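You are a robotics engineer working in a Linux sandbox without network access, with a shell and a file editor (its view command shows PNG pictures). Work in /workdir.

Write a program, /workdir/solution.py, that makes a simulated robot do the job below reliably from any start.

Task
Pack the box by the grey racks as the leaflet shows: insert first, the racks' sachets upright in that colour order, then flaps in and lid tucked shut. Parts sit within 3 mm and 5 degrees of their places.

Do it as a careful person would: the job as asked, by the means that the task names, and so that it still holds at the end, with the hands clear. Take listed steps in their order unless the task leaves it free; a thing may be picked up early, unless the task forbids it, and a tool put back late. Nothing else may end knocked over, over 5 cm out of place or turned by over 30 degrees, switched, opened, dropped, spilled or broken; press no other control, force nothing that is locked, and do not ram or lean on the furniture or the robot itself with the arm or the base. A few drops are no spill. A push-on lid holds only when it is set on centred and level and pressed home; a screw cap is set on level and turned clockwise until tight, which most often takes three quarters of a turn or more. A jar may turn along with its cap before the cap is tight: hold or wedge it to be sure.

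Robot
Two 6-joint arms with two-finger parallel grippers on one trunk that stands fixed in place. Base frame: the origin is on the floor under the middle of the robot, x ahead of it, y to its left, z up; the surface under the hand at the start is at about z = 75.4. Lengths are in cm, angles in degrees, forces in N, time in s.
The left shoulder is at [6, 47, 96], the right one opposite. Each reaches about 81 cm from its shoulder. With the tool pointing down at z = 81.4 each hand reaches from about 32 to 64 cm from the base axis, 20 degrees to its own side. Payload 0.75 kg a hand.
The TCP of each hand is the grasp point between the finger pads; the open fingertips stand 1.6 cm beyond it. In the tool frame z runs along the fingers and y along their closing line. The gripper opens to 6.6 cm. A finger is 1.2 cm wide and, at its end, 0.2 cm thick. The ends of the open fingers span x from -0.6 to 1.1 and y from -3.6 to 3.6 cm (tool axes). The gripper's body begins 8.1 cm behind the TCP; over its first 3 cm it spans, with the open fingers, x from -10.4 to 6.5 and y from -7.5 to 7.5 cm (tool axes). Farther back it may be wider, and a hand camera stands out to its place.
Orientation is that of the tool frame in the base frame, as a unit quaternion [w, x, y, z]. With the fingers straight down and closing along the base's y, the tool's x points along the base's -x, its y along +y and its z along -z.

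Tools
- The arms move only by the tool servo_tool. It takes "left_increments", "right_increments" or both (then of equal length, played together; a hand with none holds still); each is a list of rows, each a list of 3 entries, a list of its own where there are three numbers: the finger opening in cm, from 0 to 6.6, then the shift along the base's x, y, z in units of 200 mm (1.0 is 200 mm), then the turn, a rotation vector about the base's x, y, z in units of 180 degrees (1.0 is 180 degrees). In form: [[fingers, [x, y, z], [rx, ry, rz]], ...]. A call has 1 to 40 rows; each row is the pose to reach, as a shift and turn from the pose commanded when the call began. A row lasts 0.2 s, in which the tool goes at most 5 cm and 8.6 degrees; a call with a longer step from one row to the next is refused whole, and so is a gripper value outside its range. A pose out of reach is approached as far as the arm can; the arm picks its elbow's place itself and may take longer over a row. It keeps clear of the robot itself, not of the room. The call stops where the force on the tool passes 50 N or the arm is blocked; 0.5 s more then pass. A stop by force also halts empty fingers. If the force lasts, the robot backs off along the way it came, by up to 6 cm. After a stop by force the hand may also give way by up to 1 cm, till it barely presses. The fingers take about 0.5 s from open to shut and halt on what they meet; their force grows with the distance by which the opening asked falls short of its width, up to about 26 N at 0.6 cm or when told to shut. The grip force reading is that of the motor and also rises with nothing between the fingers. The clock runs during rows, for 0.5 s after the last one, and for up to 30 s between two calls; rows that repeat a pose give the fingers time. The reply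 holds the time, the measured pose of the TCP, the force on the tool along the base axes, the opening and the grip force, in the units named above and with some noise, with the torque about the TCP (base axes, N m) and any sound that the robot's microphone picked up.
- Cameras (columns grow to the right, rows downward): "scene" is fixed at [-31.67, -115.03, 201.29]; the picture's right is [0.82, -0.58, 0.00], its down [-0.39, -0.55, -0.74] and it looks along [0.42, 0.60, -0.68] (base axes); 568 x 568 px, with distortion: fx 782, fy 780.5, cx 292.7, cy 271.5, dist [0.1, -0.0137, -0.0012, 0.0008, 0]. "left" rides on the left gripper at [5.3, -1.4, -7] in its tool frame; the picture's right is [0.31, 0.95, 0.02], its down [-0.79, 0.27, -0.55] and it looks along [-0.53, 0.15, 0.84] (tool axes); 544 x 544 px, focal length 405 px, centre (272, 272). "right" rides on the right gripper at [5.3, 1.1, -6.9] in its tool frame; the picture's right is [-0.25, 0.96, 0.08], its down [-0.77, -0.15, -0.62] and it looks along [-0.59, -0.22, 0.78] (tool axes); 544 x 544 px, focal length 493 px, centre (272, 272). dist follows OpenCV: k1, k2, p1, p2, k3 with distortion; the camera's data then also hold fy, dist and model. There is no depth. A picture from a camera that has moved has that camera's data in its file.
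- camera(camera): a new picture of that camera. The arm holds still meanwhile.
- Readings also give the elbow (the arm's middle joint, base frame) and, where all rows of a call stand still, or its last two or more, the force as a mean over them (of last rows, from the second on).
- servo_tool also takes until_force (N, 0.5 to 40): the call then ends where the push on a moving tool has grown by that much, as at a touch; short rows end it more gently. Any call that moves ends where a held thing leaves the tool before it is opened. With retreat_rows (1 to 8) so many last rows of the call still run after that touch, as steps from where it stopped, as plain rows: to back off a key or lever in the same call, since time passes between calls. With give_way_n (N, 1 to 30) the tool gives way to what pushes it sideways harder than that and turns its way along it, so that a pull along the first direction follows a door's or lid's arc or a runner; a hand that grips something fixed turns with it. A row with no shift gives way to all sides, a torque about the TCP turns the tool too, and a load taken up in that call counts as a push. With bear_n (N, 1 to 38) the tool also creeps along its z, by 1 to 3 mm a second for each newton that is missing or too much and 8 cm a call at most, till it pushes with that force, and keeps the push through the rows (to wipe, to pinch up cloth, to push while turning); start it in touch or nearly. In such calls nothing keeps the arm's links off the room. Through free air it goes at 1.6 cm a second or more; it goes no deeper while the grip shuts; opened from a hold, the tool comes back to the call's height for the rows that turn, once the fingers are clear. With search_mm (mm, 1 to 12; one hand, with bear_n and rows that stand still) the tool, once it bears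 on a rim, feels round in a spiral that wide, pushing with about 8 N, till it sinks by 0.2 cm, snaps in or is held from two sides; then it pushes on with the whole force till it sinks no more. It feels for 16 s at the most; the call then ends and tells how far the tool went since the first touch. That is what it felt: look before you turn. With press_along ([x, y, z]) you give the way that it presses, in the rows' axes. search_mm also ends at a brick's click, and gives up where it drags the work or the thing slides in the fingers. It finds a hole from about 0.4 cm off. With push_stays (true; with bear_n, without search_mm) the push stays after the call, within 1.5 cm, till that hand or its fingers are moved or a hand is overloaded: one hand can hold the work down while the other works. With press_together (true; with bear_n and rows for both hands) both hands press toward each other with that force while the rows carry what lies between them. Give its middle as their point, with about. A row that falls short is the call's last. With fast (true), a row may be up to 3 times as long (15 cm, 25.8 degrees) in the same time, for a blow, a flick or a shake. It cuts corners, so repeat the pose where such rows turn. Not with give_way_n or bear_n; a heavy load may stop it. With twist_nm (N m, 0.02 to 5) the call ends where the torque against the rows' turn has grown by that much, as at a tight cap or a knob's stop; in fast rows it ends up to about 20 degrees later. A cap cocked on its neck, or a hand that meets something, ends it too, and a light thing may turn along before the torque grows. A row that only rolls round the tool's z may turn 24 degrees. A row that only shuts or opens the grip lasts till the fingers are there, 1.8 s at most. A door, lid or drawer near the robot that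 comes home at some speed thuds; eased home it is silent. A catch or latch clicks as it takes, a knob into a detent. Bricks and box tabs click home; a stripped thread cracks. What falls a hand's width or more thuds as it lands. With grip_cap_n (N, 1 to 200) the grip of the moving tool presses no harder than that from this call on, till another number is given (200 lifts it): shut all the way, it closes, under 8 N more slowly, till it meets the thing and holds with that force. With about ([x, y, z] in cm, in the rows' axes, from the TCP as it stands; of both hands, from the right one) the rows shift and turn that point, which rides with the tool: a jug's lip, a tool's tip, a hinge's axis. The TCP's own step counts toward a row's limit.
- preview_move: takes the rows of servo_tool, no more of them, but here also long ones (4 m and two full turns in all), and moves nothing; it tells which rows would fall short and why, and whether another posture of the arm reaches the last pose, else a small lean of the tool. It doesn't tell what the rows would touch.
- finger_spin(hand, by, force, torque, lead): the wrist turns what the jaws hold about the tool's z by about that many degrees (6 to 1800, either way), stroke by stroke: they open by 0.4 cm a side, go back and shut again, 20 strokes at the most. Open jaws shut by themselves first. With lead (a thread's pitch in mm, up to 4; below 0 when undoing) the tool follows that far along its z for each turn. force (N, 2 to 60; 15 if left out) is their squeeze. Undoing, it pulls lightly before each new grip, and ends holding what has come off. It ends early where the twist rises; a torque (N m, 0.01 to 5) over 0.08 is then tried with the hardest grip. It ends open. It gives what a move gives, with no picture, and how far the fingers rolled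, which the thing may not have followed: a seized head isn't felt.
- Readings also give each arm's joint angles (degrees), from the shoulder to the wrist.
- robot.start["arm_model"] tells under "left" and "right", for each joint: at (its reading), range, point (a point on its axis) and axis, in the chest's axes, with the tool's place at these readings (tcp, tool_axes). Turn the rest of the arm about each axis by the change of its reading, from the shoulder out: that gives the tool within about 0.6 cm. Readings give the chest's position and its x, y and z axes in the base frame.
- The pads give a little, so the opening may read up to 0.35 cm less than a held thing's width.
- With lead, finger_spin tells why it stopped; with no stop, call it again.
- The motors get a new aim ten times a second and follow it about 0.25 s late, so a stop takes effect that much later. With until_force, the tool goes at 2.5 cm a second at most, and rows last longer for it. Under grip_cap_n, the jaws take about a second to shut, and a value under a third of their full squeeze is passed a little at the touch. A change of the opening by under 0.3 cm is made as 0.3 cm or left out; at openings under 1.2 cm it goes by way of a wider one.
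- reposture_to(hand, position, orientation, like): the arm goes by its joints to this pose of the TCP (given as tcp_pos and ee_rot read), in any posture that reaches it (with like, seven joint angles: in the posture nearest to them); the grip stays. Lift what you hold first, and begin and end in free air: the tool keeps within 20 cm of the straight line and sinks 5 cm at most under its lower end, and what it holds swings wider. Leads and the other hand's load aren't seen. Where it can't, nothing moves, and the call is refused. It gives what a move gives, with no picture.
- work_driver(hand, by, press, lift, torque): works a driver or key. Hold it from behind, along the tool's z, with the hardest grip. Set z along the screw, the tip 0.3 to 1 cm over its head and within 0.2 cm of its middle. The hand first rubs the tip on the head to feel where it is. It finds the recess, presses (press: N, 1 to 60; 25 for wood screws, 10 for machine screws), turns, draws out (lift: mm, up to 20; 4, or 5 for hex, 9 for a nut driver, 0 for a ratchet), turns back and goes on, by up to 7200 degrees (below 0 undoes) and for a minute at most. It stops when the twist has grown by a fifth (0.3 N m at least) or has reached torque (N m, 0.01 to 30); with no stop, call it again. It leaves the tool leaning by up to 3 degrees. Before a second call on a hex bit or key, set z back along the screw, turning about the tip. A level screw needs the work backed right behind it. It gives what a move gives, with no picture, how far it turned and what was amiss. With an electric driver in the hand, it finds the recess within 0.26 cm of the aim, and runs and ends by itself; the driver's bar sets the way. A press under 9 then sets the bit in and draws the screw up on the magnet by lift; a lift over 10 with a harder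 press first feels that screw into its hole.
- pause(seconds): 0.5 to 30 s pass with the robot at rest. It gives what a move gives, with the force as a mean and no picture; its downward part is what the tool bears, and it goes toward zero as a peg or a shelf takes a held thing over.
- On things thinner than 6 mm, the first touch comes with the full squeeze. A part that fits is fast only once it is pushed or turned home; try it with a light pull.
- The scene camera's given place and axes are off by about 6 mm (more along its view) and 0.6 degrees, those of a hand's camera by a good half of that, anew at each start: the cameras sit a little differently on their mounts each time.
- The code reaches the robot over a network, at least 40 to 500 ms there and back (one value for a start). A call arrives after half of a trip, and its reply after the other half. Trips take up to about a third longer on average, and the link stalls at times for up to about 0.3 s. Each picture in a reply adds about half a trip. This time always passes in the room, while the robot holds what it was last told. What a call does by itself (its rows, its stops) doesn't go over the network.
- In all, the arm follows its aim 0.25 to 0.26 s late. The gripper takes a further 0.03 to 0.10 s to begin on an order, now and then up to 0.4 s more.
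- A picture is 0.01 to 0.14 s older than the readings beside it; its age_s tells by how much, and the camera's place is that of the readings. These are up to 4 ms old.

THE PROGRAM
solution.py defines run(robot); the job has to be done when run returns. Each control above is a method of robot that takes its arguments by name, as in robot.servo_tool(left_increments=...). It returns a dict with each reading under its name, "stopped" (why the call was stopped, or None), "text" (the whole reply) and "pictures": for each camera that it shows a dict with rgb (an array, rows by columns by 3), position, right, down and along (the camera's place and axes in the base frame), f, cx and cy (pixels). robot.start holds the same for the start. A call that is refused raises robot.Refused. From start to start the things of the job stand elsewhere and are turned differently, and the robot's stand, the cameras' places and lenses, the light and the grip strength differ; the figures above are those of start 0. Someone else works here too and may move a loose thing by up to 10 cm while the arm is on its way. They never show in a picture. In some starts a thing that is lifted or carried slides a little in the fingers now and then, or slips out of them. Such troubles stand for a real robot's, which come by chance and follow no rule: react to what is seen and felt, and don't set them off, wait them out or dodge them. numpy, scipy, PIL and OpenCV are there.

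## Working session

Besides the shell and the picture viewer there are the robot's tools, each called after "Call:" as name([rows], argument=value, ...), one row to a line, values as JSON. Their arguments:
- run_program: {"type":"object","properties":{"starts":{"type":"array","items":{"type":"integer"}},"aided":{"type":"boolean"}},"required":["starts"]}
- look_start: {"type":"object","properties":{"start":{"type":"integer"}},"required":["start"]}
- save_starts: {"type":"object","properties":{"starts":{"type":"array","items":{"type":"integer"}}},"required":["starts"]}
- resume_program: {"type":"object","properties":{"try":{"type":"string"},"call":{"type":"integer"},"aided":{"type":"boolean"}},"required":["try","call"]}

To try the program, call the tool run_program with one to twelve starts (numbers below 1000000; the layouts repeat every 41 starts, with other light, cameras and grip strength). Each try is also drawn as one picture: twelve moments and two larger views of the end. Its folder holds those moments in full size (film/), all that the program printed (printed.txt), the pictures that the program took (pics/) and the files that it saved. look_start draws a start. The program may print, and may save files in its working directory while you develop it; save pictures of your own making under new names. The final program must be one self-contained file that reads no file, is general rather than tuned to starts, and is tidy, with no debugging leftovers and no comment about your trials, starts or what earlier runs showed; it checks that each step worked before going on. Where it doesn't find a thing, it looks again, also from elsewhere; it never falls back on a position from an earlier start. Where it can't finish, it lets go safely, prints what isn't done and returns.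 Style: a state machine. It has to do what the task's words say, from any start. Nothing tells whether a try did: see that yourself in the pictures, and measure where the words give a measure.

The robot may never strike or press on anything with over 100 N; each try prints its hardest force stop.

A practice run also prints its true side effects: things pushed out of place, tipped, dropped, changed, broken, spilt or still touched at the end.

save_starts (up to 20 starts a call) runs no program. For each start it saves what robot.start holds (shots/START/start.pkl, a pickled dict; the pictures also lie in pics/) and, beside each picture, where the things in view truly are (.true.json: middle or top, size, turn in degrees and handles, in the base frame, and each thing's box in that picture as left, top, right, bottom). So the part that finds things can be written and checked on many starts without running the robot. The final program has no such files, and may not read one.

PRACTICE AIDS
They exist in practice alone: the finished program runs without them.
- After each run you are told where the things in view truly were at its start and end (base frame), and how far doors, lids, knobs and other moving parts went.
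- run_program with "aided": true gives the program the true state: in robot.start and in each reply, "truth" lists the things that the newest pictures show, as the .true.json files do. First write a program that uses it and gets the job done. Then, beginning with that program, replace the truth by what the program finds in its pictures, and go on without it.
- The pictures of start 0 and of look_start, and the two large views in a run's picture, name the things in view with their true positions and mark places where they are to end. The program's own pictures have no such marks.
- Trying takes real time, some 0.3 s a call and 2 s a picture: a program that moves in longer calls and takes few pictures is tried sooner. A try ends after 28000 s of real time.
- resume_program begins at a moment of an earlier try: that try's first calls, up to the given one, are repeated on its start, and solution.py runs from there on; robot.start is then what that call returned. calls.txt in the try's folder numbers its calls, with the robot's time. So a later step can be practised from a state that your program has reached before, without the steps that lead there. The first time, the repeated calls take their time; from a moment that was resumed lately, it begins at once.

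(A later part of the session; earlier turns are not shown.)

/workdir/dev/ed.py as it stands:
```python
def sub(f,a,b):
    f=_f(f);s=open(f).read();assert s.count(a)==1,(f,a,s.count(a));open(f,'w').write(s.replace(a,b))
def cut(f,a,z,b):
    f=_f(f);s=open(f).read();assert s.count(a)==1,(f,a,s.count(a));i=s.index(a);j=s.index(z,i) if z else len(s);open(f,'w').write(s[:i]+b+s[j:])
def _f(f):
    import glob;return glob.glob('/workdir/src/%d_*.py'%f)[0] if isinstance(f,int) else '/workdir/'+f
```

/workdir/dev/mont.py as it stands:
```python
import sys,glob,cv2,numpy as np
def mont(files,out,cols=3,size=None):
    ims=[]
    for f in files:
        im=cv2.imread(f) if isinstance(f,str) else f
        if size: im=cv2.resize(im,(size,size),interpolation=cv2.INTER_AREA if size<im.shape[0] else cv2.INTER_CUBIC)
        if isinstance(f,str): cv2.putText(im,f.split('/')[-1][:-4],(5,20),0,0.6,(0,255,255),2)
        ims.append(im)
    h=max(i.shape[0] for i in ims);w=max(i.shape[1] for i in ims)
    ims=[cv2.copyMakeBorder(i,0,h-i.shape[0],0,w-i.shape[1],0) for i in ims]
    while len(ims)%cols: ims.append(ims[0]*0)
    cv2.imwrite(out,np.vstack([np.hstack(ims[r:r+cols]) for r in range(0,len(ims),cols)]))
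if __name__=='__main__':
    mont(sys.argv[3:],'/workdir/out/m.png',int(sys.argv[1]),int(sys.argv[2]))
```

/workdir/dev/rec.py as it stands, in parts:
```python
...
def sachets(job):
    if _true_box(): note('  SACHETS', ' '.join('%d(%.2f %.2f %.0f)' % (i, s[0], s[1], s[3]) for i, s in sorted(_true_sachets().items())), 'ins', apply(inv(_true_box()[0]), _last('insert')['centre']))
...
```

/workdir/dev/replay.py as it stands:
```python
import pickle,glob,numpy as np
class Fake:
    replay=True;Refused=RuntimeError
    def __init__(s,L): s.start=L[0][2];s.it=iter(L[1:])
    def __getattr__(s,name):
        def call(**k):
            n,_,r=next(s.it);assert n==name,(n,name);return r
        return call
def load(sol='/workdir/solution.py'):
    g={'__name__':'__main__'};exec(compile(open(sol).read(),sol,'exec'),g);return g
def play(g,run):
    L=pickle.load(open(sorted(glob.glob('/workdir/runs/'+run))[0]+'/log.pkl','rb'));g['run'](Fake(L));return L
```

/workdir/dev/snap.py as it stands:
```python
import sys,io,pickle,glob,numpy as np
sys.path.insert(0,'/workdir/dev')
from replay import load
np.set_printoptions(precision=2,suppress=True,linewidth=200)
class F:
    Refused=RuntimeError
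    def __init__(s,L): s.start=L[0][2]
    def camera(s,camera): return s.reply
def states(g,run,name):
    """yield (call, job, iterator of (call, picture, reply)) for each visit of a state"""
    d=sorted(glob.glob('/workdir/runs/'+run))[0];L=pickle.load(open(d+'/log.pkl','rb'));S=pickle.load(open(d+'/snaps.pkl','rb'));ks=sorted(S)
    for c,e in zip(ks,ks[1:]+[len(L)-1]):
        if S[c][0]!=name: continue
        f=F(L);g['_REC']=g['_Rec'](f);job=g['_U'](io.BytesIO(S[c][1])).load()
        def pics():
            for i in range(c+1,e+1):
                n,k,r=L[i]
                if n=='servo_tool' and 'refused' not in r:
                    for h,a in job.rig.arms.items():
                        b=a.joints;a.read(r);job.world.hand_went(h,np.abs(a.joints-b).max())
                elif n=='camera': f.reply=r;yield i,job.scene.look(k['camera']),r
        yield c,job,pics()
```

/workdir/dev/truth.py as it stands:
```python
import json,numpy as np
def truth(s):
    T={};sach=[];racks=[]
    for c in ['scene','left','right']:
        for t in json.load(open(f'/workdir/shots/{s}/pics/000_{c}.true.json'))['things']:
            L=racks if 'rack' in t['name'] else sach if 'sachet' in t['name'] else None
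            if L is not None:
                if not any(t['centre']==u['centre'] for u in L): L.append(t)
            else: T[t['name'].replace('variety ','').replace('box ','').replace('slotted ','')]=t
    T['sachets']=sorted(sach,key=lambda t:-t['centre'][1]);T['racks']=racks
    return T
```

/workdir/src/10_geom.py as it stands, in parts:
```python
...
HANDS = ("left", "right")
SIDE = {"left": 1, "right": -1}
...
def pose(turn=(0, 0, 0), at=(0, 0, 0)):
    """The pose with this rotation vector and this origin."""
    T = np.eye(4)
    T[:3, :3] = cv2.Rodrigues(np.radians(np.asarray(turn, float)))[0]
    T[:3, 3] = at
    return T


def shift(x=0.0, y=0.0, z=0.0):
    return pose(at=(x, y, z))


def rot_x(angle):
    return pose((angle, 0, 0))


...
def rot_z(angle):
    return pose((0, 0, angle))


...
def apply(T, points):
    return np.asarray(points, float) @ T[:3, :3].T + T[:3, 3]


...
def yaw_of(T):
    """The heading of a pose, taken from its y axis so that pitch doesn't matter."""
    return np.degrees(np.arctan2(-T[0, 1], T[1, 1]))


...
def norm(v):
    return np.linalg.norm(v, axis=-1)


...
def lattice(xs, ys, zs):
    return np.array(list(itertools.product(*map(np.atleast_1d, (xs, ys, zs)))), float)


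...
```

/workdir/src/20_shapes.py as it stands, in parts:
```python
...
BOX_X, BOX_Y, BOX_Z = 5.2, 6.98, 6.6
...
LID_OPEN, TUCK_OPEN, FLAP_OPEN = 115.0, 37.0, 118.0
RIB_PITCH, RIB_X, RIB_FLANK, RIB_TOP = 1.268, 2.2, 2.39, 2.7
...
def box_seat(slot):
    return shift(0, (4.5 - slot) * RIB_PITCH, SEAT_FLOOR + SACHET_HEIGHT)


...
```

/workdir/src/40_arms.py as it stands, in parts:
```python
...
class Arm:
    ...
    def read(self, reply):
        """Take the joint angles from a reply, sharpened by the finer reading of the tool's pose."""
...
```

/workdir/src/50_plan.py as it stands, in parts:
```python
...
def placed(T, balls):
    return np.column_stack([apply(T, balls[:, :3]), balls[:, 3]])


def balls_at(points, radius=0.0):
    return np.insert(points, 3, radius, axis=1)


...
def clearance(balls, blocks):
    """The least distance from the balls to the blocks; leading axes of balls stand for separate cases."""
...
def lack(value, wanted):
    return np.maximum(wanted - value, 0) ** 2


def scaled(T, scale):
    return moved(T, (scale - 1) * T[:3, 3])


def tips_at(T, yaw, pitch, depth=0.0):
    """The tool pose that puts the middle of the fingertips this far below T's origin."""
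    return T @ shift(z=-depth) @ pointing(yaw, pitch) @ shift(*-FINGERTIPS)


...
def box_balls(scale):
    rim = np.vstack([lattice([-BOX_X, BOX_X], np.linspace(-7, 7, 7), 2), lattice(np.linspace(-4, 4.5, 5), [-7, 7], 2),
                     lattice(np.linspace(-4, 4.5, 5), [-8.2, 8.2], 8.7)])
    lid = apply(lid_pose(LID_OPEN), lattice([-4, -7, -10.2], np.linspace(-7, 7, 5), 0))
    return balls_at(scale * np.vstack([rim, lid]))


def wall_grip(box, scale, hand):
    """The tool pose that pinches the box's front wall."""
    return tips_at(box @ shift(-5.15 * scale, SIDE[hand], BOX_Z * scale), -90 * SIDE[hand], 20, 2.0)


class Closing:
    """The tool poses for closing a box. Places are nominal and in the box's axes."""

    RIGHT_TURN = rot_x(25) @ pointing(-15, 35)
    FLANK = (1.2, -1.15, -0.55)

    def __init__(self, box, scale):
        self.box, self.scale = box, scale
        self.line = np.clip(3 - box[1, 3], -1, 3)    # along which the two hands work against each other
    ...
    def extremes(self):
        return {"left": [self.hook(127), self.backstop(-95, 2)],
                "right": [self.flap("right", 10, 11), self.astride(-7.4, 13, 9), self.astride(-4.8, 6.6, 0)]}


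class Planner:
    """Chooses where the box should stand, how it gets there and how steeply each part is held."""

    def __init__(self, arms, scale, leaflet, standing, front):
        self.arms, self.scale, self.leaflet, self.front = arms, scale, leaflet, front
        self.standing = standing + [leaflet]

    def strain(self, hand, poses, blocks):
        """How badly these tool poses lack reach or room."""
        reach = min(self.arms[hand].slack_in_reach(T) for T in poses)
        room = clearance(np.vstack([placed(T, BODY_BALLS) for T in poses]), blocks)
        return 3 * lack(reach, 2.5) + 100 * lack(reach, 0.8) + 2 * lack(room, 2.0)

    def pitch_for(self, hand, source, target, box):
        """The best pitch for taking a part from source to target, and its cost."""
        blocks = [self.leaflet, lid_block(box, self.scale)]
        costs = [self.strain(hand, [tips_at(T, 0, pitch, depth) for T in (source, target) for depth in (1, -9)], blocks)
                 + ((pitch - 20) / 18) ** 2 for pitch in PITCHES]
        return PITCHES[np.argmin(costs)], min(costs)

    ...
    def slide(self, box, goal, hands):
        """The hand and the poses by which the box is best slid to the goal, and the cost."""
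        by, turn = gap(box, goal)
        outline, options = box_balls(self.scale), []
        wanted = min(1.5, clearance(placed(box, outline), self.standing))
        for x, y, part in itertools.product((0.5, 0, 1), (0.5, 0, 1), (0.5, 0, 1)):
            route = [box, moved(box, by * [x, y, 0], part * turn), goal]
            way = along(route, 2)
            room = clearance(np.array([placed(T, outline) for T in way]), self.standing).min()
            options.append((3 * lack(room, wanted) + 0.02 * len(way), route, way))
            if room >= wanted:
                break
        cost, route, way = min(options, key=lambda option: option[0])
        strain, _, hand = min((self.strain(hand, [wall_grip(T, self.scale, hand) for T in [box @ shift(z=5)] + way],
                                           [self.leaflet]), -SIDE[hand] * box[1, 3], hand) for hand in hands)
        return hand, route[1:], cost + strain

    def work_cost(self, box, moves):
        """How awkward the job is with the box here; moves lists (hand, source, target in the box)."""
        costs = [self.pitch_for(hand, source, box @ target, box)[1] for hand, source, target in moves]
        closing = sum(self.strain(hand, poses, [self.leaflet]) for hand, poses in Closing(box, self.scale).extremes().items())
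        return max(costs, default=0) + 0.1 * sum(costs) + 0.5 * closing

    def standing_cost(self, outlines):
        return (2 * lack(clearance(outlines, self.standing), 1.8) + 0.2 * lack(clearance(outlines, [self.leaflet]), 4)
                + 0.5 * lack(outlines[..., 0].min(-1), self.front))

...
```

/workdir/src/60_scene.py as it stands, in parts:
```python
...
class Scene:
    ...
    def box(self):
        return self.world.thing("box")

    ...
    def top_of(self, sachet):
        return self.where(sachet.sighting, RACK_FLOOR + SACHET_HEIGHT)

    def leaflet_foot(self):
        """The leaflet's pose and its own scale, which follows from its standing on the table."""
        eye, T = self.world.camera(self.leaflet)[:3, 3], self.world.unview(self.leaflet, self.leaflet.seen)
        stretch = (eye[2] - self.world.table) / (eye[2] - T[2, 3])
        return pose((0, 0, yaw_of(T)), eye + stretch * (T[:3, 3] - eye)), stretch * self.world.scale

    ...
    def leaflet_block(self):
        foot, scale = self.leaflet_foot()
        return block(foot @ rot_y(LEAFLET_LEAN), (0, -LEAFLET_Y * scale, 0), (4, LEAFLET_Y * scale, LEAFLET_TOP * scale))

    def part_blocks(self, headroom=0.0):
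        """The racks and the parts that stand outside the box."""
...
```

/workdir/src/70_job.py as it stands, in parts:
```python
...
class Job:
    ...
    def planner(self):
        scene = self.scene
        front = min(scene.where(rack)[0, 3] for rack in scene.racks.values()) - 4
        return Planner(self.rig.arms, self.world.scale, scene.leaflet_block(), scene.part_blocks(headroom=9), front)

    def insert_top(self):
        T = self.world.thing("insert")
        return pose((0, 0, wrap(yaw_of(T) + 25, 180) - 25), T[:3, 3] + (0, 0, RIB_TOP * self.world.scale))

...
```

View /workdir/runs/056_start138/film.png

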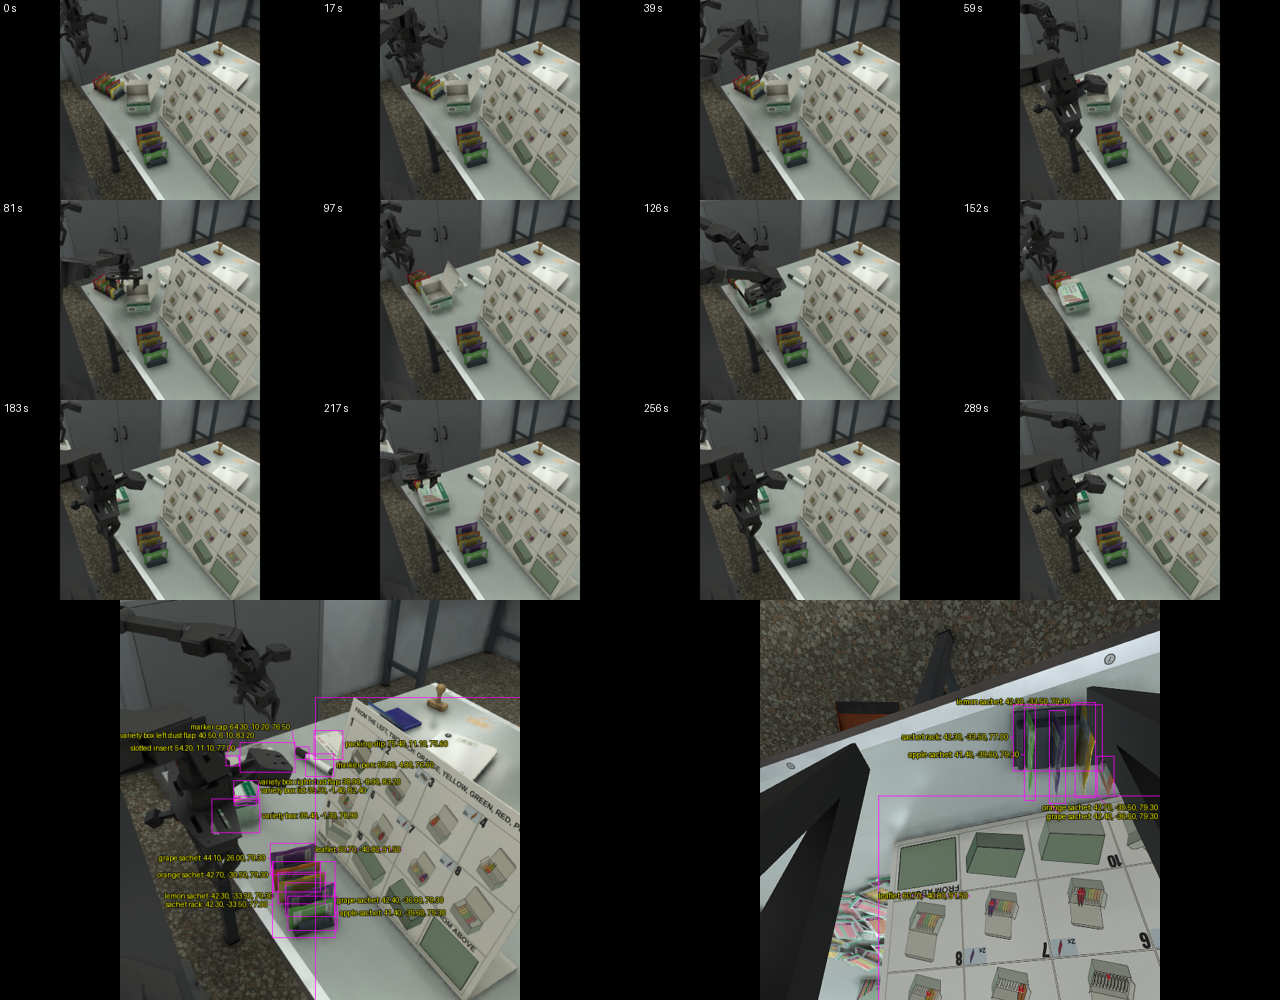

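```bash
cd /workdir && python3 dev/plantest.py; cat > dev/an36.py <<'E'
from snap import *
g=load();globals().update({k:v for k,v in g.items() if not k.startswith('__')})
for c,job,pics in states(g,sys.argv[1],'place_box'):
    sc=job.scene;k=job.world.scale;P=job.planner();print(P.arms['left'].wrist,P.arms['left'].shoulder,sc.leaflet_foot()[0][:2,3],yaw_of(sc.leaflet_foot()[0]))
    moves = [(s.hand, sc.top_of(s), scaled(box_seat(s.slot), k)) for s in sc.sachets]+[("left", job.insert_top(), shift(z=RIB_TOP))]
    for yaw in range(-80,20,10):
        R=[]
        for x in range(34,54,2):
            for y in range(-16,0,2):
                G=pose((0,0,yaw),(x,y,sc.box[2,3]));o=placed(G,box_balls(k))
                if clearance(o,P.standing)<0.3: continue
                a=P.standing_cost(o);b=P.work_cost(G,moves);R.append((a+b,a,b,x,y,G))
        if not R: continue
        r=min(R,key=lambda r:r[0]);G=r[5];print(yaw,np.array(r[:5]),np.array([P.pitch_for(h,a,G@t,G)[1] for h,a,t in moves]).round(0),[round(P.strain(h,p,[P.leaflet])) for h,p in Closing(G,k).extremes().items()],round(P.slide(sc.box,G,HANDS)[2],1))
    break
E
cd dev && python3 an36.py 056_start138
```

```text
0 (42 -5 -6)>(36 0 -5) r p25 c0.2 sl2.3 room2.6 slide0.1
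1 (46 1 -13)>(40 -1 -0) l p25 c0.1 sl2.5 room4.8 slide0.1
2 (44 -3 -0)>(37 -2 -10) r p25 c0.1 sl2.6 room1.4 slide0.1
3 (47 8 16)>(40 10 25) l p45 c2.5 sl2.1 room1.5 slide0.1
4 (51 3 24)>(47 3 10) l p45 c2.0 sl2.3 room2.0 slide0.1
5 (39 9 -13)>(40 5 20) l p35 c0.7 sl2.4 room2.0 slide0.1
6 (49 2 13)>(40 0 -0) l p40 c1.2 sl2.2 room2.5 slide0.1
7 (46 1 -29)>(37 0 -0) l p25 c0.1 sl2.7 room4.0 slide0.1
8 (43 -3 -11)>(42 -1 -5) r p25 c0.1 sl2.7 room3.0 slide0.0
9 (44 9 -34)>(36 3 10) l p25 c0.1 sl2.4 room2.7 slide0.1
10 (47 -2 -14)>(38 -4 -10) r p35 c0.7 sl2.7 room2.2 slide0.1
11 (44 4 25)>(40 0 -0) l p30 c0.3 sl2.7 room5.7 slide0.1
12 (50 10 -7)>(43 11 25) l p55 c3.9 sl2.2 room0.8 slide0.2
13 (54 7 -28)>(44 8 25) l p45 c1.9 sl2.5 room2.0 slide0.1
14 (38 -1 95)>(34 -3 -10) r p30 c0.3 sl2.8 room2.6 slide1.5
15 (49 -7 -22)>(41 -8 -10) r p55 c3.8 sl2.1 room0.3 slide8.6
16 (54 8 -7)>(43 5 15) l p40 c1.3 sl2.2 room1.3 slide0.1
18 (47 1 74)>(44 0 -0) l p40 c1.2 sl2.8 room3.4 slide1.6
19 (43 2 -36)>(43 3 10) l p40 c1.2 sl2.7 room2.6 slide0.1
20 (48 2 -9)>(36 1 -0) l p25 c0.1 sl2.4 room3.3 slide0.1
21 (54 -5 5)>(41 -2 -5) r p35 c0.7 sl2.3 room2.0 slide0.3
22 (46 5 -13)>(40 2 10) l p30 c0.3 sl2.5 room2.6 slide0.1
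23 (50 -0 3)>(38 0 -5) r p30 c0.3 sl2.6 room1.9 slide0.2
25 (40 1 -3)>(37 0 -0) l p25 c0.1 sl2.8 room3.0 slide0.0
26 (46 -2 13)>(41 -2 -5) r p35 c0.8 sl2.4 room1.8 slide0.1
28 (42 6 44)>(33 3 5) l p25 c0.1 sl2.5 room3.7 slide0.1
29 (43 2 -32)>(38 2 10) l p25 c0.1 sl2.5 room1.9 slide0.1
30 (48 -3 13)>(39 -4 -5) r p30 c0.3 sl2.5 room1.9 slide0.1
31 (38 4 -19)>(35 2 5) l p25 c0.1 sl2.6 room2.6 slide0.1
32 (45 -2 -16)>(40 0 -0) r p30 c0.3 sl2.7 room4.1 slide0.1
33 (50 11 12)>(42 6 25) l p35 c0.7 sl2.4 room1.9 slide0.1
34 (44 -3 4)>(43 -1 -0) r p40 c1.5 sl2.2 room1.6 slide0.0
35 (48 -4 11)>(38 -4 -10) r p40 c1.2 sl2.5 room2.0 slide0.3
36 (52 -1 10)>(45 0 -0) r p50 c2.8 sl2.1 room1.5 slide0.1
37 (50 2 -27)>(38 -3 -5) l p35 c0.7 sl2.6 room1.8 slide0.1
38 (45 5 73)>(39 6 10) l p35 c0.7 sl2.5 room1.1 slide0.6
39 (44 11 -2)>(39 11 25) l p50 c2.8 sl2.2 room1.3 slide0.1
[ -0.01  -0.   -19.98] [ 6.   47.   95.98] [ 54.89 -41.76] 3.1455127783238854
-80 [12539.01    49.32 12489.69    36.      -6.  ] [  0. 144.   0.   4.   0.   0.   0.   0.   0.   0.   0.] [24661, 0] 3.4
-70 [10377.15    70.35 10306.81    34.      -8.  ] [0. 0. 0. 0. 0. 0. 0. 0. 0. 0. 0.] [20613, 0] 1.1
-60 [7575.99   70.91 7505.08   34.     -8.  ] [0. 0. 0. 0. 0. 0. 0. 0. 0. 0. 0.] [15010, 0] 3.1
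-50 [3532.13   71.99 3460.13   34.     -6.  ] [0. 0. 0. 0. 0. 0. 0. 0. 0. 0. 0.] [6920, 0] 13.1
-40 [1690.05   65.96 1624.08   34.     -6.  ] [0. 0. 0. 0. 0. 0. 0. 0. 0. 0. 0.] [3248, 0] 12.1
-30 [479.27  62.12 417.15  34.    -6.  ] [0. 0. 2. 0. 0. 0. 0. 0. 0. 0. 0.] [831, 0] 12.2
-20 [153.33  50.88 102.44  34.    -8.  ] [0. 0. 2. 0. 0. 0. 0. 1. 3. 0. 0.] [197, 0] 7.0
-10 [31.3  25.86  5.44 36.   -8.  ] [0. 0. 0. 0. 0. 0. 1. 2. 0. 0. 0.] [6, 0] 3.9
0 [38.36 19.92 18.43 36.   -8.  ] [ 0.  0.  1.  0.  1.  0.  5. 16.  0.  0.  1.] [0, 0] 1.4
10 [1024.36   42.83  981.54   34.     -8.  ] [  0.   0.   7.   0.   6.   0. 287. 864.   0.   0.   7.] [0, 0] 3.5
```

```bash
cd /workdir && sed -n 1,200p src/20_shapes.py | grep -v "^$" | cut -c1-170 | sed -n 1,125p; grep -n "def pointing" -A6 src/10_geom.py; grep -n "FINGER" src/10_geom.py | cut -c1-200
```

```text
# ---------------------------------------------------------------- the things' shapes
# Sizes are nominal: the common scale of box, insert, racks and sachets is measured.
# Box axes: origin in the middle of its foot, x toward the lid's hinge, y to the left.
BOX_X, BOX_Y, BOX_Z = 5.2, 6.98, 6.6
LID_HINGE = np.array([5.21, 0.0, 6.75])
LID_LENGTH, TUCK_LENGTH, FLAP_LENGTH = 10.17, 1.93, 2.5
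LID_OPEN, TUCK_OPEN, FLAP_OPEN = 115.0, 37.0, 118.0
RIB_PITCH, RIB_X, RIB_FLANK, RIB_TOP = 1.268, 2.2, 2.39, 2.7
INSERT_X, INSERT_Y = 4.88, 6.69
SACHET_X, SACHET_HEIGHT = 4.62, 5.9
RACK_FLOOR, RACK_PITCH, BOX_FLOOR, SEAT_FLOOR = 0.82, 3.09, 0.16, 0.35
HUES = {"red": 1, "orange": 23, "yellow": 48, "green": 105, "purple": -78}
LEAFLET_Y, LEAFLET_TOP, LEAFLET_LEAN = 21.2, 30.6, 15.0
LEAFLET_CELL, LEAFLET_ROWS = 10.3, (27.5, 18.5, 9.55)
class Shape:
    """Straight edges to look for, and the parallelograms that may hide them."""
    def __init__(self, edges, faces=(), step=0.4):
        self.edges = edges = np.asarray(edges, float)
        span = edges[:, 1] - edges[:, 0]
        counts = np.maximum(1, np.rint(norm(span) / step)).astype(int)
        self.edge = np.repeat(np.arange(len(edges)), counts)
        part = np.concatenate([(np.arange(n) + 0.5) / n for n in counts])
        self.points = edges[self.edge, 0] + part[:, None] * span[self.edge]
        self.along = unit(span)[self.edge]
        self.faces = faces = np.asarray(faces, float).reshape(-1, 3, 3)
        u, v = faces[:, 1] - faces[:, 0], faces[:, 2] - faces[:, 0]
        self.corners = faces[:, 0]
        self.to_face = np.linalg.inv(np.stack([u, v, unit(np.cross(u, v))], 2))
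    def hides(self, points, eye):
        a = np.einsum("fij,nfj->nfi", self.to_face, points[:, None] - self.corners)
        b = np.einsum("fij,fj->fi", self.to_face, eye - self.corners)
        beyond = (a[..., 2] * b[:, 2] < 0) & (np.abs(a[..., 2]) > 0.07)
        hit = a[..., :2] + a[..., 2:] / (a[..., 2:] - b[:, 2:] + 1e-12) * (b[:, :2] - a[..., :2])
        return (beyond & ((hit > 0) & (hit < 1)).all(-1)).any(1)
def both_sides(items):
    items = np.asarray(items, float)
    return list(items) + list(items * [1, -1, 1])
def lid_pose(angle):
    """Axes of the lid in the box: origin on the hinge, the lid lying along -x."""
    return pose((0, angle, 0), LID_HINGE)
def tuck_pose(angle, bend):
    """Axes of the tuck flap in the box: origin on its crease, the flap lying along -x."""
    return lid_pose(angle) @ pose((0, -bend, 0), (-LID_LENGTH, 0, 0))
def flap_parts(side, angle):
    y = side * (BOX_Y - FLAP_LENGTH * np.cos(np.radians(angle)))
    z = BOX_Z + FLAP_LENGTH * np.sin(np.radians(angle))
    a, b, c, d = [-4.32, side * BOX_Y, 6.55], [-3.85, y, z], [4.52, y, z], [4.92, side * BOX_Y, 6.55]
    return [[a, b], [b, c], [c, d]], [[a, d, [a[0], y, z]]]
def lid_parts(angle, bend):
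    hinge = LID_HINGE + [0, 6.88, 0]
    crease, tip, far = apply(tuck_pose(angle, bend), [[0, 6.9, 0], [-TUCK_LENGTH, 5.8, 0], [-TUCK_LENGTH, 6.9, 0]])
    flip = np.array([1, -1, 1])
    return (both_sides([[hinge, crease]]) + [[crease, crease * flip], [tip, tip * flip]],
            [[hinge, hinge * flip, crease], [crease, crease * flip, far]])
BOX_WALLS = [np.multiply(wall, [BOX_X * side, BOX_Y * side, BOX_Z]) for side in (1, -1)
             for wall in ([[1, -1, 0], [1, 1, 0], [1, -1, 1]], [[-1, 1, 0], [1, 1, 0], [-1, 1, 1]])]
def box_shape(empty=False, lid=(LID_OPEN, TUCK_OPEN), flaps=(FLAP_OPEN, FLAP_OPEN)):
    """The box; a lid or flaps given as None are left out."""
    x, y, z = BOX_X, BOX_Y, BOX_Z
    edges = [[[-5.12, -y, z], [-5.12, y, z]], [[x, -y, 6.7], [x, y, 6.7]], [[-x, -y, 0], [-x, y, 0]]]
    edges += both_sides([[[-x, y, 6.55], [x, y, 6.55]], [[-x, y, 0], [-5.12, y, z]], [[x, y, 0], [x, y, z]],
                         [[-x, y + 0.08, 0.05], [x, y + 0.08, 0.05]]])
    faces = list(BOX_WALLS)
    if empty:
        edges += [[[x, -y, 0.1], [x, y, 0.1]]] + both_sides([[[-x, y - 0.08, 0.15], [x, y - 0.08, 0.15]]])
    parts = [flap_parts(side, angle) for side, angle in zip((1, -1), flaps or ())]
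    for more_edges, more_faces in parts + ([lid_parts(*lid)] if lid else []):
        edges += more_edges
        faces += more_faces
    return Shape(edges, faces)
def insert_shape(in_box=False):
    edges, faces = [], []
    for y, s in itertools.product(RIB_PITCH * np.arange(-5, 6), (1, -1)):
        top, flank, x = y + s * 0.11, y + s * 0.275, RIB_X
        edges += [[[-x, top, RIB_TOP], [x, top, RIB_TOP]], [[-x, flank, RIB_FLANK], [x, flank, RIB_FLANK]]]
        edges += [[[end, flank, 0.3], [end, flank, RIB_FLANK]] for end in (x, -x)]
        faces += [[[-x - 0.02, flank, 0], [x + 0.02, flank, 0], [-x - 0.02, flank, RIB_FLANK]],
                  [[-x, flank, RIB_FLANK], [x, flank, RIB_FLANK], [-x, top, RIB_TOP]]]
    for x in (INSERT_X, -INSERT_X):
        edges += [[[x, -INSERT_Y, 0.05], [x, INSERT_Y, 0.05]]]
        edges += both_sides([[[x, INSERT_Y, 0.05], [np.sign(x) * RIB_X, INSERT_Y, 0.05]]])
    return Shape(edges, faces + (BOX_WALLS if in_box else []), 0.5)
def on_leaflet(points):
    """Points on the leaflet's face, given as (to the left, up), in the axes of its foot."""
    return apply(rot_y(LEAFLET_LEAN), np.insert(np.asarray(points, float), 0, 0, axis=-1))
def leaflet_shape():
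    edges = [[[left, 0.8], [left, LEAFLET_ROWS[0]]] for left in LEAFLET_CELL * np.arange(-1, 2)]
    edges += [[[left, 0], [left, LEAFLET_TOP]] for left in (LEAFLET_Y, -LEAFLET_Y)]
    edges += [[[20.5, up], [-20.5, up]] for up in (0, LEAFLET_TOP) + LEAFLET_ROWS]
    return Shape(on_leaflet(edges), step=0.8)
def rack_seat(slot):
    """A sachet's pose in its rack. A sachet's origin is the middle of its top edge."""
    return shift(0, (2 - slot) * RACK_PITCH, RACK_FLOOR + SACHET_HEIGHT)
def box_seat(slot):
    return shift(0, (4.5 - slot) * RIB_PITCH, SEAT_FLOOR + SACHET_HEIGHT)
def sachet_shape():
    """A sachet's outline, whose long edges lie a little within its corners."""
    a, b, c, d = ([x * SACHET_X, 0, z] for x, z in ((-1, -5.8), (-1, -0.1), (1, -0.1), (1, -5.8)))
    return Shape([[a, b], [b, c], [c, d], [d, a]], step=0.3)
def finger_shape(opening):
    """The fingers' outline in tool axes, running so that the finger is always on the same side."""
    edges = np.array([[[1.203, 1.189, -0.6], [0.757, 0.231, 1.6]],
                      [[0.757, 0, 1.6], [-0.211, 0, 1.6]],
                      [[-0.211, 0, 1.6], [-1.502, 0.357, -2.0]]]) + [0, opening / 2, 0]
    return Shape(list(edges) + list(edges[:, ::-1] * [1, -1, 1]), step=0.15)
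# Two convex pieces of a finger, from its gripping face outward (tool axes).
FINGER_PIECES = (
    [[0.76, 0, 1.6], [0.76, 0.23, 1.6], [-0.21, 0, 1.6], [1.85, 0.1, -3.7], [1.85, 2.55, -3.7], [-2.1, 0.5, -3.7]],
    [[1.9, 0.2, -3.4], [1.9, 3.2, -3.4], [-2.1, 0.5, -3.7], [2.4, 0.4, -6.5], [2.4, 3.6, -6.5], [-3.3, 0.85, -7.0]],
)
FINGERTIPS = np.array([0.27, 0, 1.6])
FINGER_BACK = np.array([[0.76, 0.23, 1.6], [1.85, 2.55, -3.7]])
EMPTY_BOX = box_shape(empty=True)
OPEN_BOX = box_shape()
BOX_AND_LID = box_shape(flaps=None)
BARE_BOX = box_shape(lid=None, flaps=None)
LID = Shape(*(apply(inv(lid_pose(0)), parts) for parts in lid_parts(0, TUCK_OPEN)), step=0.25)
BOX_BODY = Shape(box_shape(lid=None, flaps=None).edges, box_shape(lid=(12, TUCK_OPEN), flaps=None).faces)
INSERT = insert_shape()
RIBS = insert_shape(in_box=True)
LEAFLET = leaflet_shape()
SACHET = sachet_shape()
SACHET_BORDER = lattice(np.linspace(-4, 4, 30), 0, [-0.25, -0.45])
SACHET_BODY = lattice([-SACHET_X, SACHET_X], [-0.4, 0.4], [0, -SACHET_HEIGHT])
# Where the repeating edges of insert and leaflet would go on, had they been counted wrongly.
86:def pointing(yaw=0.0, pitch=0.0):
87-    """Fingers down, swung forward by pitch and then turned to the left by yaw."""
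88-    return rot_z(yaw) @ rot_y(180 - pitch)
89-
90-
91-def lattice(xs, ys, zs):
92-    return np.array(list(itertools.product(*map(np.atleast_1d, (xs, ys, zs)))), float)
```

```bash
cd /workdir && rm -rf out/src_056 && cp -r src out/src_056 && cat > /tmp/e.py <<'E'
exec(open('/workdir/dev/ed.py').read())
cut(50,'def wall_grip','class Closing','''def box_grip(box, scale, hand, filled, above=0.0):
    """The tool pose that pinches the box's front wall, or a flap if sachets leave no room behind the wall."""
    if filled:
        flap = box @ shift(0, SIDE[hand] * BOX_Y * scale, BOX_Z * scale) @ rot_x(SIDE[hand] * (90 - FLAP_OPEN))
        return tips_at(flap, 0, 25, -1 - above)
    return tips_at(box @ shift(-5.15 * scale, SIDE[hand], BOX_Z * scale), -90 * SIDE[hand], 20, 2 - above)


''')
sub(50,'''    def __init__(self, arms, scale, leaflet, standing, front):
        self.arms, self.scale, self.leaflet, self.front = arms, scale, leaflet, front
''','''    SLIDE_COST = 6

    def __init__(self, arms, scale, leaflet, standing, front, filled):
        self.arms, self.scale, self.leaflet, self.front, self.filled = arms, scale, leaflet, front, filled
''')
sub(50,'''options.append((3 * lack(room, wanted) + 0.02 * len(way), route, way))''','''options.append((3 * lack(room, wanted) + 100 * lack(room, wanted - 1.3) + 0.02 * len(way), route, way))''')
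cut(50,'        strain, _, hand = min((self.strain',None,'''        grips = {hand: [box_grip(T, self.scale, hand, self.filled) for T in [box @ shift(z=5)] + way] for hand in hands}
        strain, _, hand = min((self.strain(hand, grips[hand], [self.leaflet]), -SIDE[hand] * box[1, 3], hand) for hand in hands)
        return hand, route[1:], cost + strain

    def work_cost(self, box, stages):
        """How awkward the work is with the box here. Later stages cost at most what sliding it once more does.

        Each stage lists moves (hand, source, target in the box); closing the box follows as the last."""
        costs = [[self.pitch_for(hand, source, box @ target, box)[1] for hand, source, target in moves] for moves in stages]
        closing = sum(self.strain(hand, poses, [self.leaflet]) for hand, poses in Closing(box, self.scale).extremes().items())
        now, *later = [max(each) + 0.1 * sum(each) for each in costs] + [0.5 * closing]
        return now + np.minimum(later, self.SLIDE_COST + 3).sum()

    def standing_cost(self, outlines):
        room = clearance(outlines, self.standing)
        return (2 * lack(room, 1.8) + 100 * lack(room, 0.5) + 0.2 * lack(clearance(outlines, [self.leaflet]), 4)
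                + 0.5 * lack(outlines[..., 0].min(-1), self.front))

    def candidates(self, box, moves):
        """Poses for the box that have room and seem within reach, the likeliest first, each with its cost so far."""
        tools = [(hand, tips_at(target, 0, 35, -9)) for hand, _, target in moves]
        tools = tools or [(hand, T) for hand, poses in Closing(np.eye(4), self.scale).extremes().items() for T in poses]
        spots, found = lattice(np.arange(28, 58), np.arange(-16, 25), box[2, 3]), []
        for yaw in range(-60, 76, 5):
            cost = self.standing_cost(placed(rot_z(yaw), box_balls(self.scale)) + balls_at(spots)[:, None])
            cost += (yaw / 35) ** 2 + 0.03 * norm(spots - box[:3, 3])
            slacks = [arm.span - norm(spots - arm.shoulder + apply(rot_z(yaw) @ T, arm.wrist))
                      for arm, T in ((self.arms[hand], T) for hand, T in tools)]
            guess = cost + 0.4 * lack(np.min(slacks, axis=0), 4.5)
            found += [(guess[i], cost[i], pose((0, 0, yaw), spots[i])) for i in np.argsort(guess)[[0, 1, 3, 6, 10, 16, 25]]]
        return [item[1:] for item in sorted(found, key=lambda item: item[0])[:70]]

    def place_for(self, box, stages, hands, gain):
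        """The hand and the route that bring the box to a good place, or None if that doesn't gain so much."""
        least = min(self.standing_cost(placed(box, box_balls(self.scale))), 10) + (yaw_of(box) / 35) ** 2
        least, best = least + self.work_cost(box, stages) - gain, None
        for cost, goal in self.candidates(box, sum(stages, [])) if least > 0 else ():
            if cost < least:
                cost += self.work_cost(goal, stages)
            if cost < least:
                hand, route, more = self.slide(box, goal, hands)
                if cost + more < least:
                    least, best = cost + more, (hand, route)
        return best
''')
sub(70,'''        return Planner(self.rig.arms, self.world.scale, scene.leaflet_block(), scene.part_blocks(headroom=9), front)''',
'''        return Planner(self.rig.arms, self.world.scale, scene.leaflet_block(), scene.part_blocks(headroom=9), front,
                       filled=scene.sachets[0].status != "racked")''')
E
python3 /tmp/e.py; cat dev/lib.py | cut -c1-220; cat dev/dry.py | cut -c1-240
```

```text
import glob,pickle,sys
sys.path.insert(0,'/workdir/dev')
for _f in sorted(glob.glob('/workdir/src/*.py')): exec(compile(open(_f).read(),_f,'exec'))
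from truth import truth
from mont import mont
np.set_printoptions(precision=2,suppress=True,linewidth=200)
def start(s): return pickle.load(open(f'/workdir/shots/{s}/start.pkl','rb'))
def log(run): return pickle.load(open(sorted(glob.glob('/workdir/runs/'+run))[0]+'/log.pkl','rb'))
class _Fake:
    def __init__(s,L): s.start=L[0][2];s.Refused=RuntimeError
    def camera(s,camera): return s.reply
def survey(s):
    """rig, {(hand,tag):picture}, truth"""
    L=log(f'011_start{s}');f=_Fake(L);rig=Rig(f);P={}
    for n,k,r in L[1:]:
        if n=='servo_tool':
            for a in rig.arms.values(): a.read(r)
        elif 'tag' in r: f.reply=r;P[k['camera'],r['tag']]=rig.look(k['camera'])
    al=[t for _,_,r in L for t in r.get('truth',[])]
    get=lambda n:sorted({tuple(np.round(np.array(t['centre'])/2)):t for t in al[::-1] if t['name'].endswith(n)}.values(),key=lambda t:-t['centre'][1])
    b=get('variety box')[0];k=b['size'][0]/14;z=b['foot_top_z'][0]
    ps=lambda t,p=180:pose((0,0,wrap(t['yaw']+90,p)),t['centre'][:2]+[z])
    T={'k':k,'z':z,'box':ps(b,360),'insert':ps(get('insert')[0]),'left rack':ps(get('rack')[0]),'right rack':ps(get('rack')[-1]),'sachets':get('sachet'),'leaflet':(get('leaflet')+[None])[0]}
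    return rig,P,T
SURVEYED=[0,3,4,12,14,15,26,28,29,36]
def bgr(p): return np.ascontiguousarray(p.rgb.clip(0,255).astype(np.uint8)[...,::-1])
def draw(p,shape=None,T=None,im=None,col=(0,255,0),z=1):
    if im is None: im=cv2.resize(bgr(p),None,fx=z,fy=z,interpolation=cv2.INTER_CUBIC)
    z=im.shape[0]/544
    if shape is not None:
        for u in p.outline(shape,T)[1]: cv2.circle(im,tuple(np.rint(((u+.5)*z-.5)*8).astype(int).tolist()),8,col,-1,cv2.LINE_AA,3)
    return im
def up(im,text=''):
    im=np.ascontiguousarray(im[::-1,::-1]);cv2.putText(im,str(text),(5,25),0,.8,(0,255,255),2);return im
NAME={'orange':'orange','lemon':'yellow','apple':'green','berry':'red','grape':'purple'}
_c=[[x,0,z] for x,z in((-SACHET_X,0),(SACHET_X,0),(SACHET_X,-5.9),(-SACHET_X,-5.9))];SACH=Shape([[_c[i],_c[(i+1)%4]] for i in range(4)],step=.3)
exec(open('/workdir/dev/lib.py').read())
from multiprocessing import Pool
import time
SHOW=list(map(int,sys.argv[1:]));ORDER=['orange','yellow','green','red','purple']
def one(s):
    t0=time.time();T=truth(s);S=T['sachets']
    if len(S)<10: return None
    st=start(s);arms={h:Arm(st,h) for h in HANDS};b=T['box'];k=b['size'][0]/14;z=b['centre'][2]-3.3*k
    B=pose((0,0,b['yaw']+90),b['centre'][:2]+[z]);I=pose((0,0,wrap(T['insert']['yaw']+90+20,180)-20),T['insert']['centre'][:2]+[z])
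    stand=[block(I,[-5,-6.8,0],[5,6.8,12])];moves=[('left',I@shift(z=2.7),shift(z=2.8))];used=set();R=[]
    for h,g in zip(HANDS,(S[:5],S[5:])):
        c=np.array([t['centre'] for t in g]);d=np.median(-np.diff(c,axis=0),0);Rk=pose((0,0,np.degrees(np.arctan2(-d[0],d[1]))),[*c.mean(0)[:2],z]);R.append(Rk)
        l=apply(inv(Rk),c);stand.append(block(Rk,[l[:,0].min()-4.7,-7.8*k,0],[l[:,0].max()+4.7,7.8*k,16]))
        for t,p in zip(g,l):
            slot=2*ORDER.index(NAME[t['name'].split()[0]]);slot+=slot in used;used.add(slot)
            moves.append((h,Rk@shift(p[0],p[1],6.7*k),scaled(box_seat(slot),k)))
    lf=T.get('leaflet') or (survey(s)[2]['leaflet'] if s in SURVEYED else None)
    Lf,kl=(pose((0,0,lf['yaw']+90),lf['centre'][:2]+[z])@shift(-lf['size'][1]/2),lf['size'][0]/42.4) if lf else (shift(*(R[1][:3,3]+[9,-11,0])),1)
    leaf=block(Lf@rot_y(15),[0,-21.2*kl,0],[4,21.2*kl,30.6*kl])
    P=Planner(arms,k,leaf,stand,min(r[0,3] for r in R)-4)
    r=P.place_for(B,moves,HANDS,1);G=r[1][-1] if r else B
    pc=[P.pitch_for(h,a,G@t,G) for h,a,t in moves]
    sl=min(arms[h].slack_in_reach(tips_at(G@t,0,p[0],-9)) for (h,a,t),p in zip(moves,pc))
    class F: start=st;Refused=RuntimeError
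    J=Job(F());W=J.world;Sc=J.scene;W.x[:2]=z,k;W.put('box',G,.1);Sc.known.add('box');Sc.leaflet=True;Sc.leaflet_block=lambda:leaf
    Sc.racks=dict(zip(HANDS,R));Sc.where=lambda T,h=0:T;Sc.sachets=sorted([Sachet(h,0,a,0,slot=int(round(4.5-t[1,3]/k/RIB_PITCH))) for h,a,t in moves[1:]],key=lambda s:s.slot);msgs=[];worst={'j5':0,'jump':0,'apart':99,'margin':99,'wx':99};s
    for h,a in J.rig.arms.items():
        raw=st['pictures'][h];a.mount=inv(a.reading)@pose(Rotation.from_matrix(np.column_stack([raw['right'],raw['down'],raw['along']])).as_rotvec(degrees=True),raw['position']);a.joints=J.rig.path(h,[shift(27,SIDE[h]*21,106)@pointing(0,-8)
    globals().update(note=lambda *a:msgs.append(state[0]+str(a[1:])[:14]) if 'TIGHT' in a[0] else 0,tell=lambda *a:0,sachets=lambda *a:0,edge_support=lambda *a:0)
    def gb(routes,speed=16,opening=None,**kw):
        for h,ps in routes.items():
            a=J.rig.arms[h];p=J.rig.path(h,ps,speed)
            if opening is not None: a.width=opening
            if p is None: raise Trouble('reach '+h+str(apply(inv(G),ps[-1][:3,3])))
            if s in SHOW and p: print(state[0],h,'wx %.0f jump %.0f'%(np.abs(np.array(p)[:,4]).min(),np.abs(np.diff([a.joints]+p,axis=0)).max()),p[-1].round())
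            for q in p:
                worst['jump']=max(worst['jump'],np.abs(q-a.joints).max());a.joints=q;worst['j5']=max(worst['j5'],abs(q[3]))
                worst['margin']=min(worst['margin'],(q-a.range[:,0]).min(),(a.range[:,1]-q).min());worst['wx']=min(worst['wx'],abs(q[4]));abs(q[4])<6 and state[0]+'WX' not in msgs and msgs.append(state[0]+'WX')
                u,v=(placed(W.hand(g),Sc.balls(g)) for g in HANDS);d=float((norm(u[:,None,:3]-v[:,:3])-u[:,None,3]-v[:,3]).min())
                if d<worst['apart']: worst['apart']=d;state[1:]=[state[0]]
    J.rig.go_both=gb;Sc.look=lambda h:Sighting(h,J.rig.arms[h].joints,None);Sc.spot=lambda *a:True
    Sc.insert_in_box=np.eye(4);worst['view']=0;face0=Sc.face
    def face(h,target,views,avoid=()):
        views=list(views);bl=Sc.obstacles(h)+list(avoid);ps=[Sc.aimed(h,target,*v) for v in views]
        c=min(lack(clearance(placed(T,hand_balls(6.6)),bl),2)+lack(J.rig.arms[h].slack_in_reach(T),2)+.02*i for i,T in enumerate(ps))
        if c>1.2: msgs.append('%s%s%.1f'%(state[0],h[0],c))
        worst['view']=max(worst['view'],c);face0(h,target,views,avoid)
    Sc.face=face
    for sa in Sc.sachets:
      try:
        J.sachet=sa;h=sa.hand;top=sa.sighting;J.pitch,_=J.planner().pitch_for(h,top,J.seat(sa),G);state[0]='take%d'%sa.slot
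        if norm(gap(W.hand(OTHER[h]),G)[0][:2])<14: Sc.park(OTHER[h])
        Sc.face(h,top[:3,3]-(0,0,1),[(d,yaw_of(top)+SIDE[h]*hd,8) for hd in (-55,-40,55) for d in (22,26)])
        Sc.face(h,top[:3,3]-(0,0,1),[(d,yaw_of(top)-SIDE[h]*15,p) for d in (17,21,25) for p in (5,15)])
        Sc.travel(h,tips_at(top,0,J.pitch,-2.5),tips_at(top,0,J.pitch,1.2),opening=.2);J.draw_out(h,top);state[0]='aim%d'%sa.slot
        mid=J.seat(sa)@shift(z=3.1);J.watch(OTHER[h],mid,J.holding(8.6),(48,55,40,62),(27,35));Sc.travel(h,J.holding(10.3),J.holding(8.6));J.watch(OTHER[h],mid,J.holding(8.6))
        J.rig.move(h,J.holding(0));J.let_go(1);J.rig.lift(h,5);state[0]='chk%d'%sa.slot
        for hds,ps in (([0],range(-15,50,10)),((90,72,55),range(0,45,10))): Sc.face(h,J.seat(sa)[:3,3],[(d,yaw_of(G)-SIDE[h]*hd,p) for hd in hds for p in ps for d in (18,21)])
      except Trouble as e: msgs.append(state[0]+' '+str(e))
      sa.status='packed';J.grip=None;Sc.loads[h]=np.zeros((0,4))
    try:
        for state[0] in 'check_flaps fold_flaps check_flaps lower_lid'.split(): getattr(J,state[0])();Sc.lid=Sc.lid or 30
    except Trouble as e: msgs.append(state[0]+' '+str(e))
    return '%d (%.0f %.0f %.0f) %s %s %s'%(s,*G[:2,3],yaw_of(G),' '.join('%s %.0f'%i for i in worst.items()),state[1][:3],msgs or '')
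print(*[l for l in filter(None,Pool(2).map(one,SHOW or range(40))) if '[' in l or SHOW],sep='\n')
```

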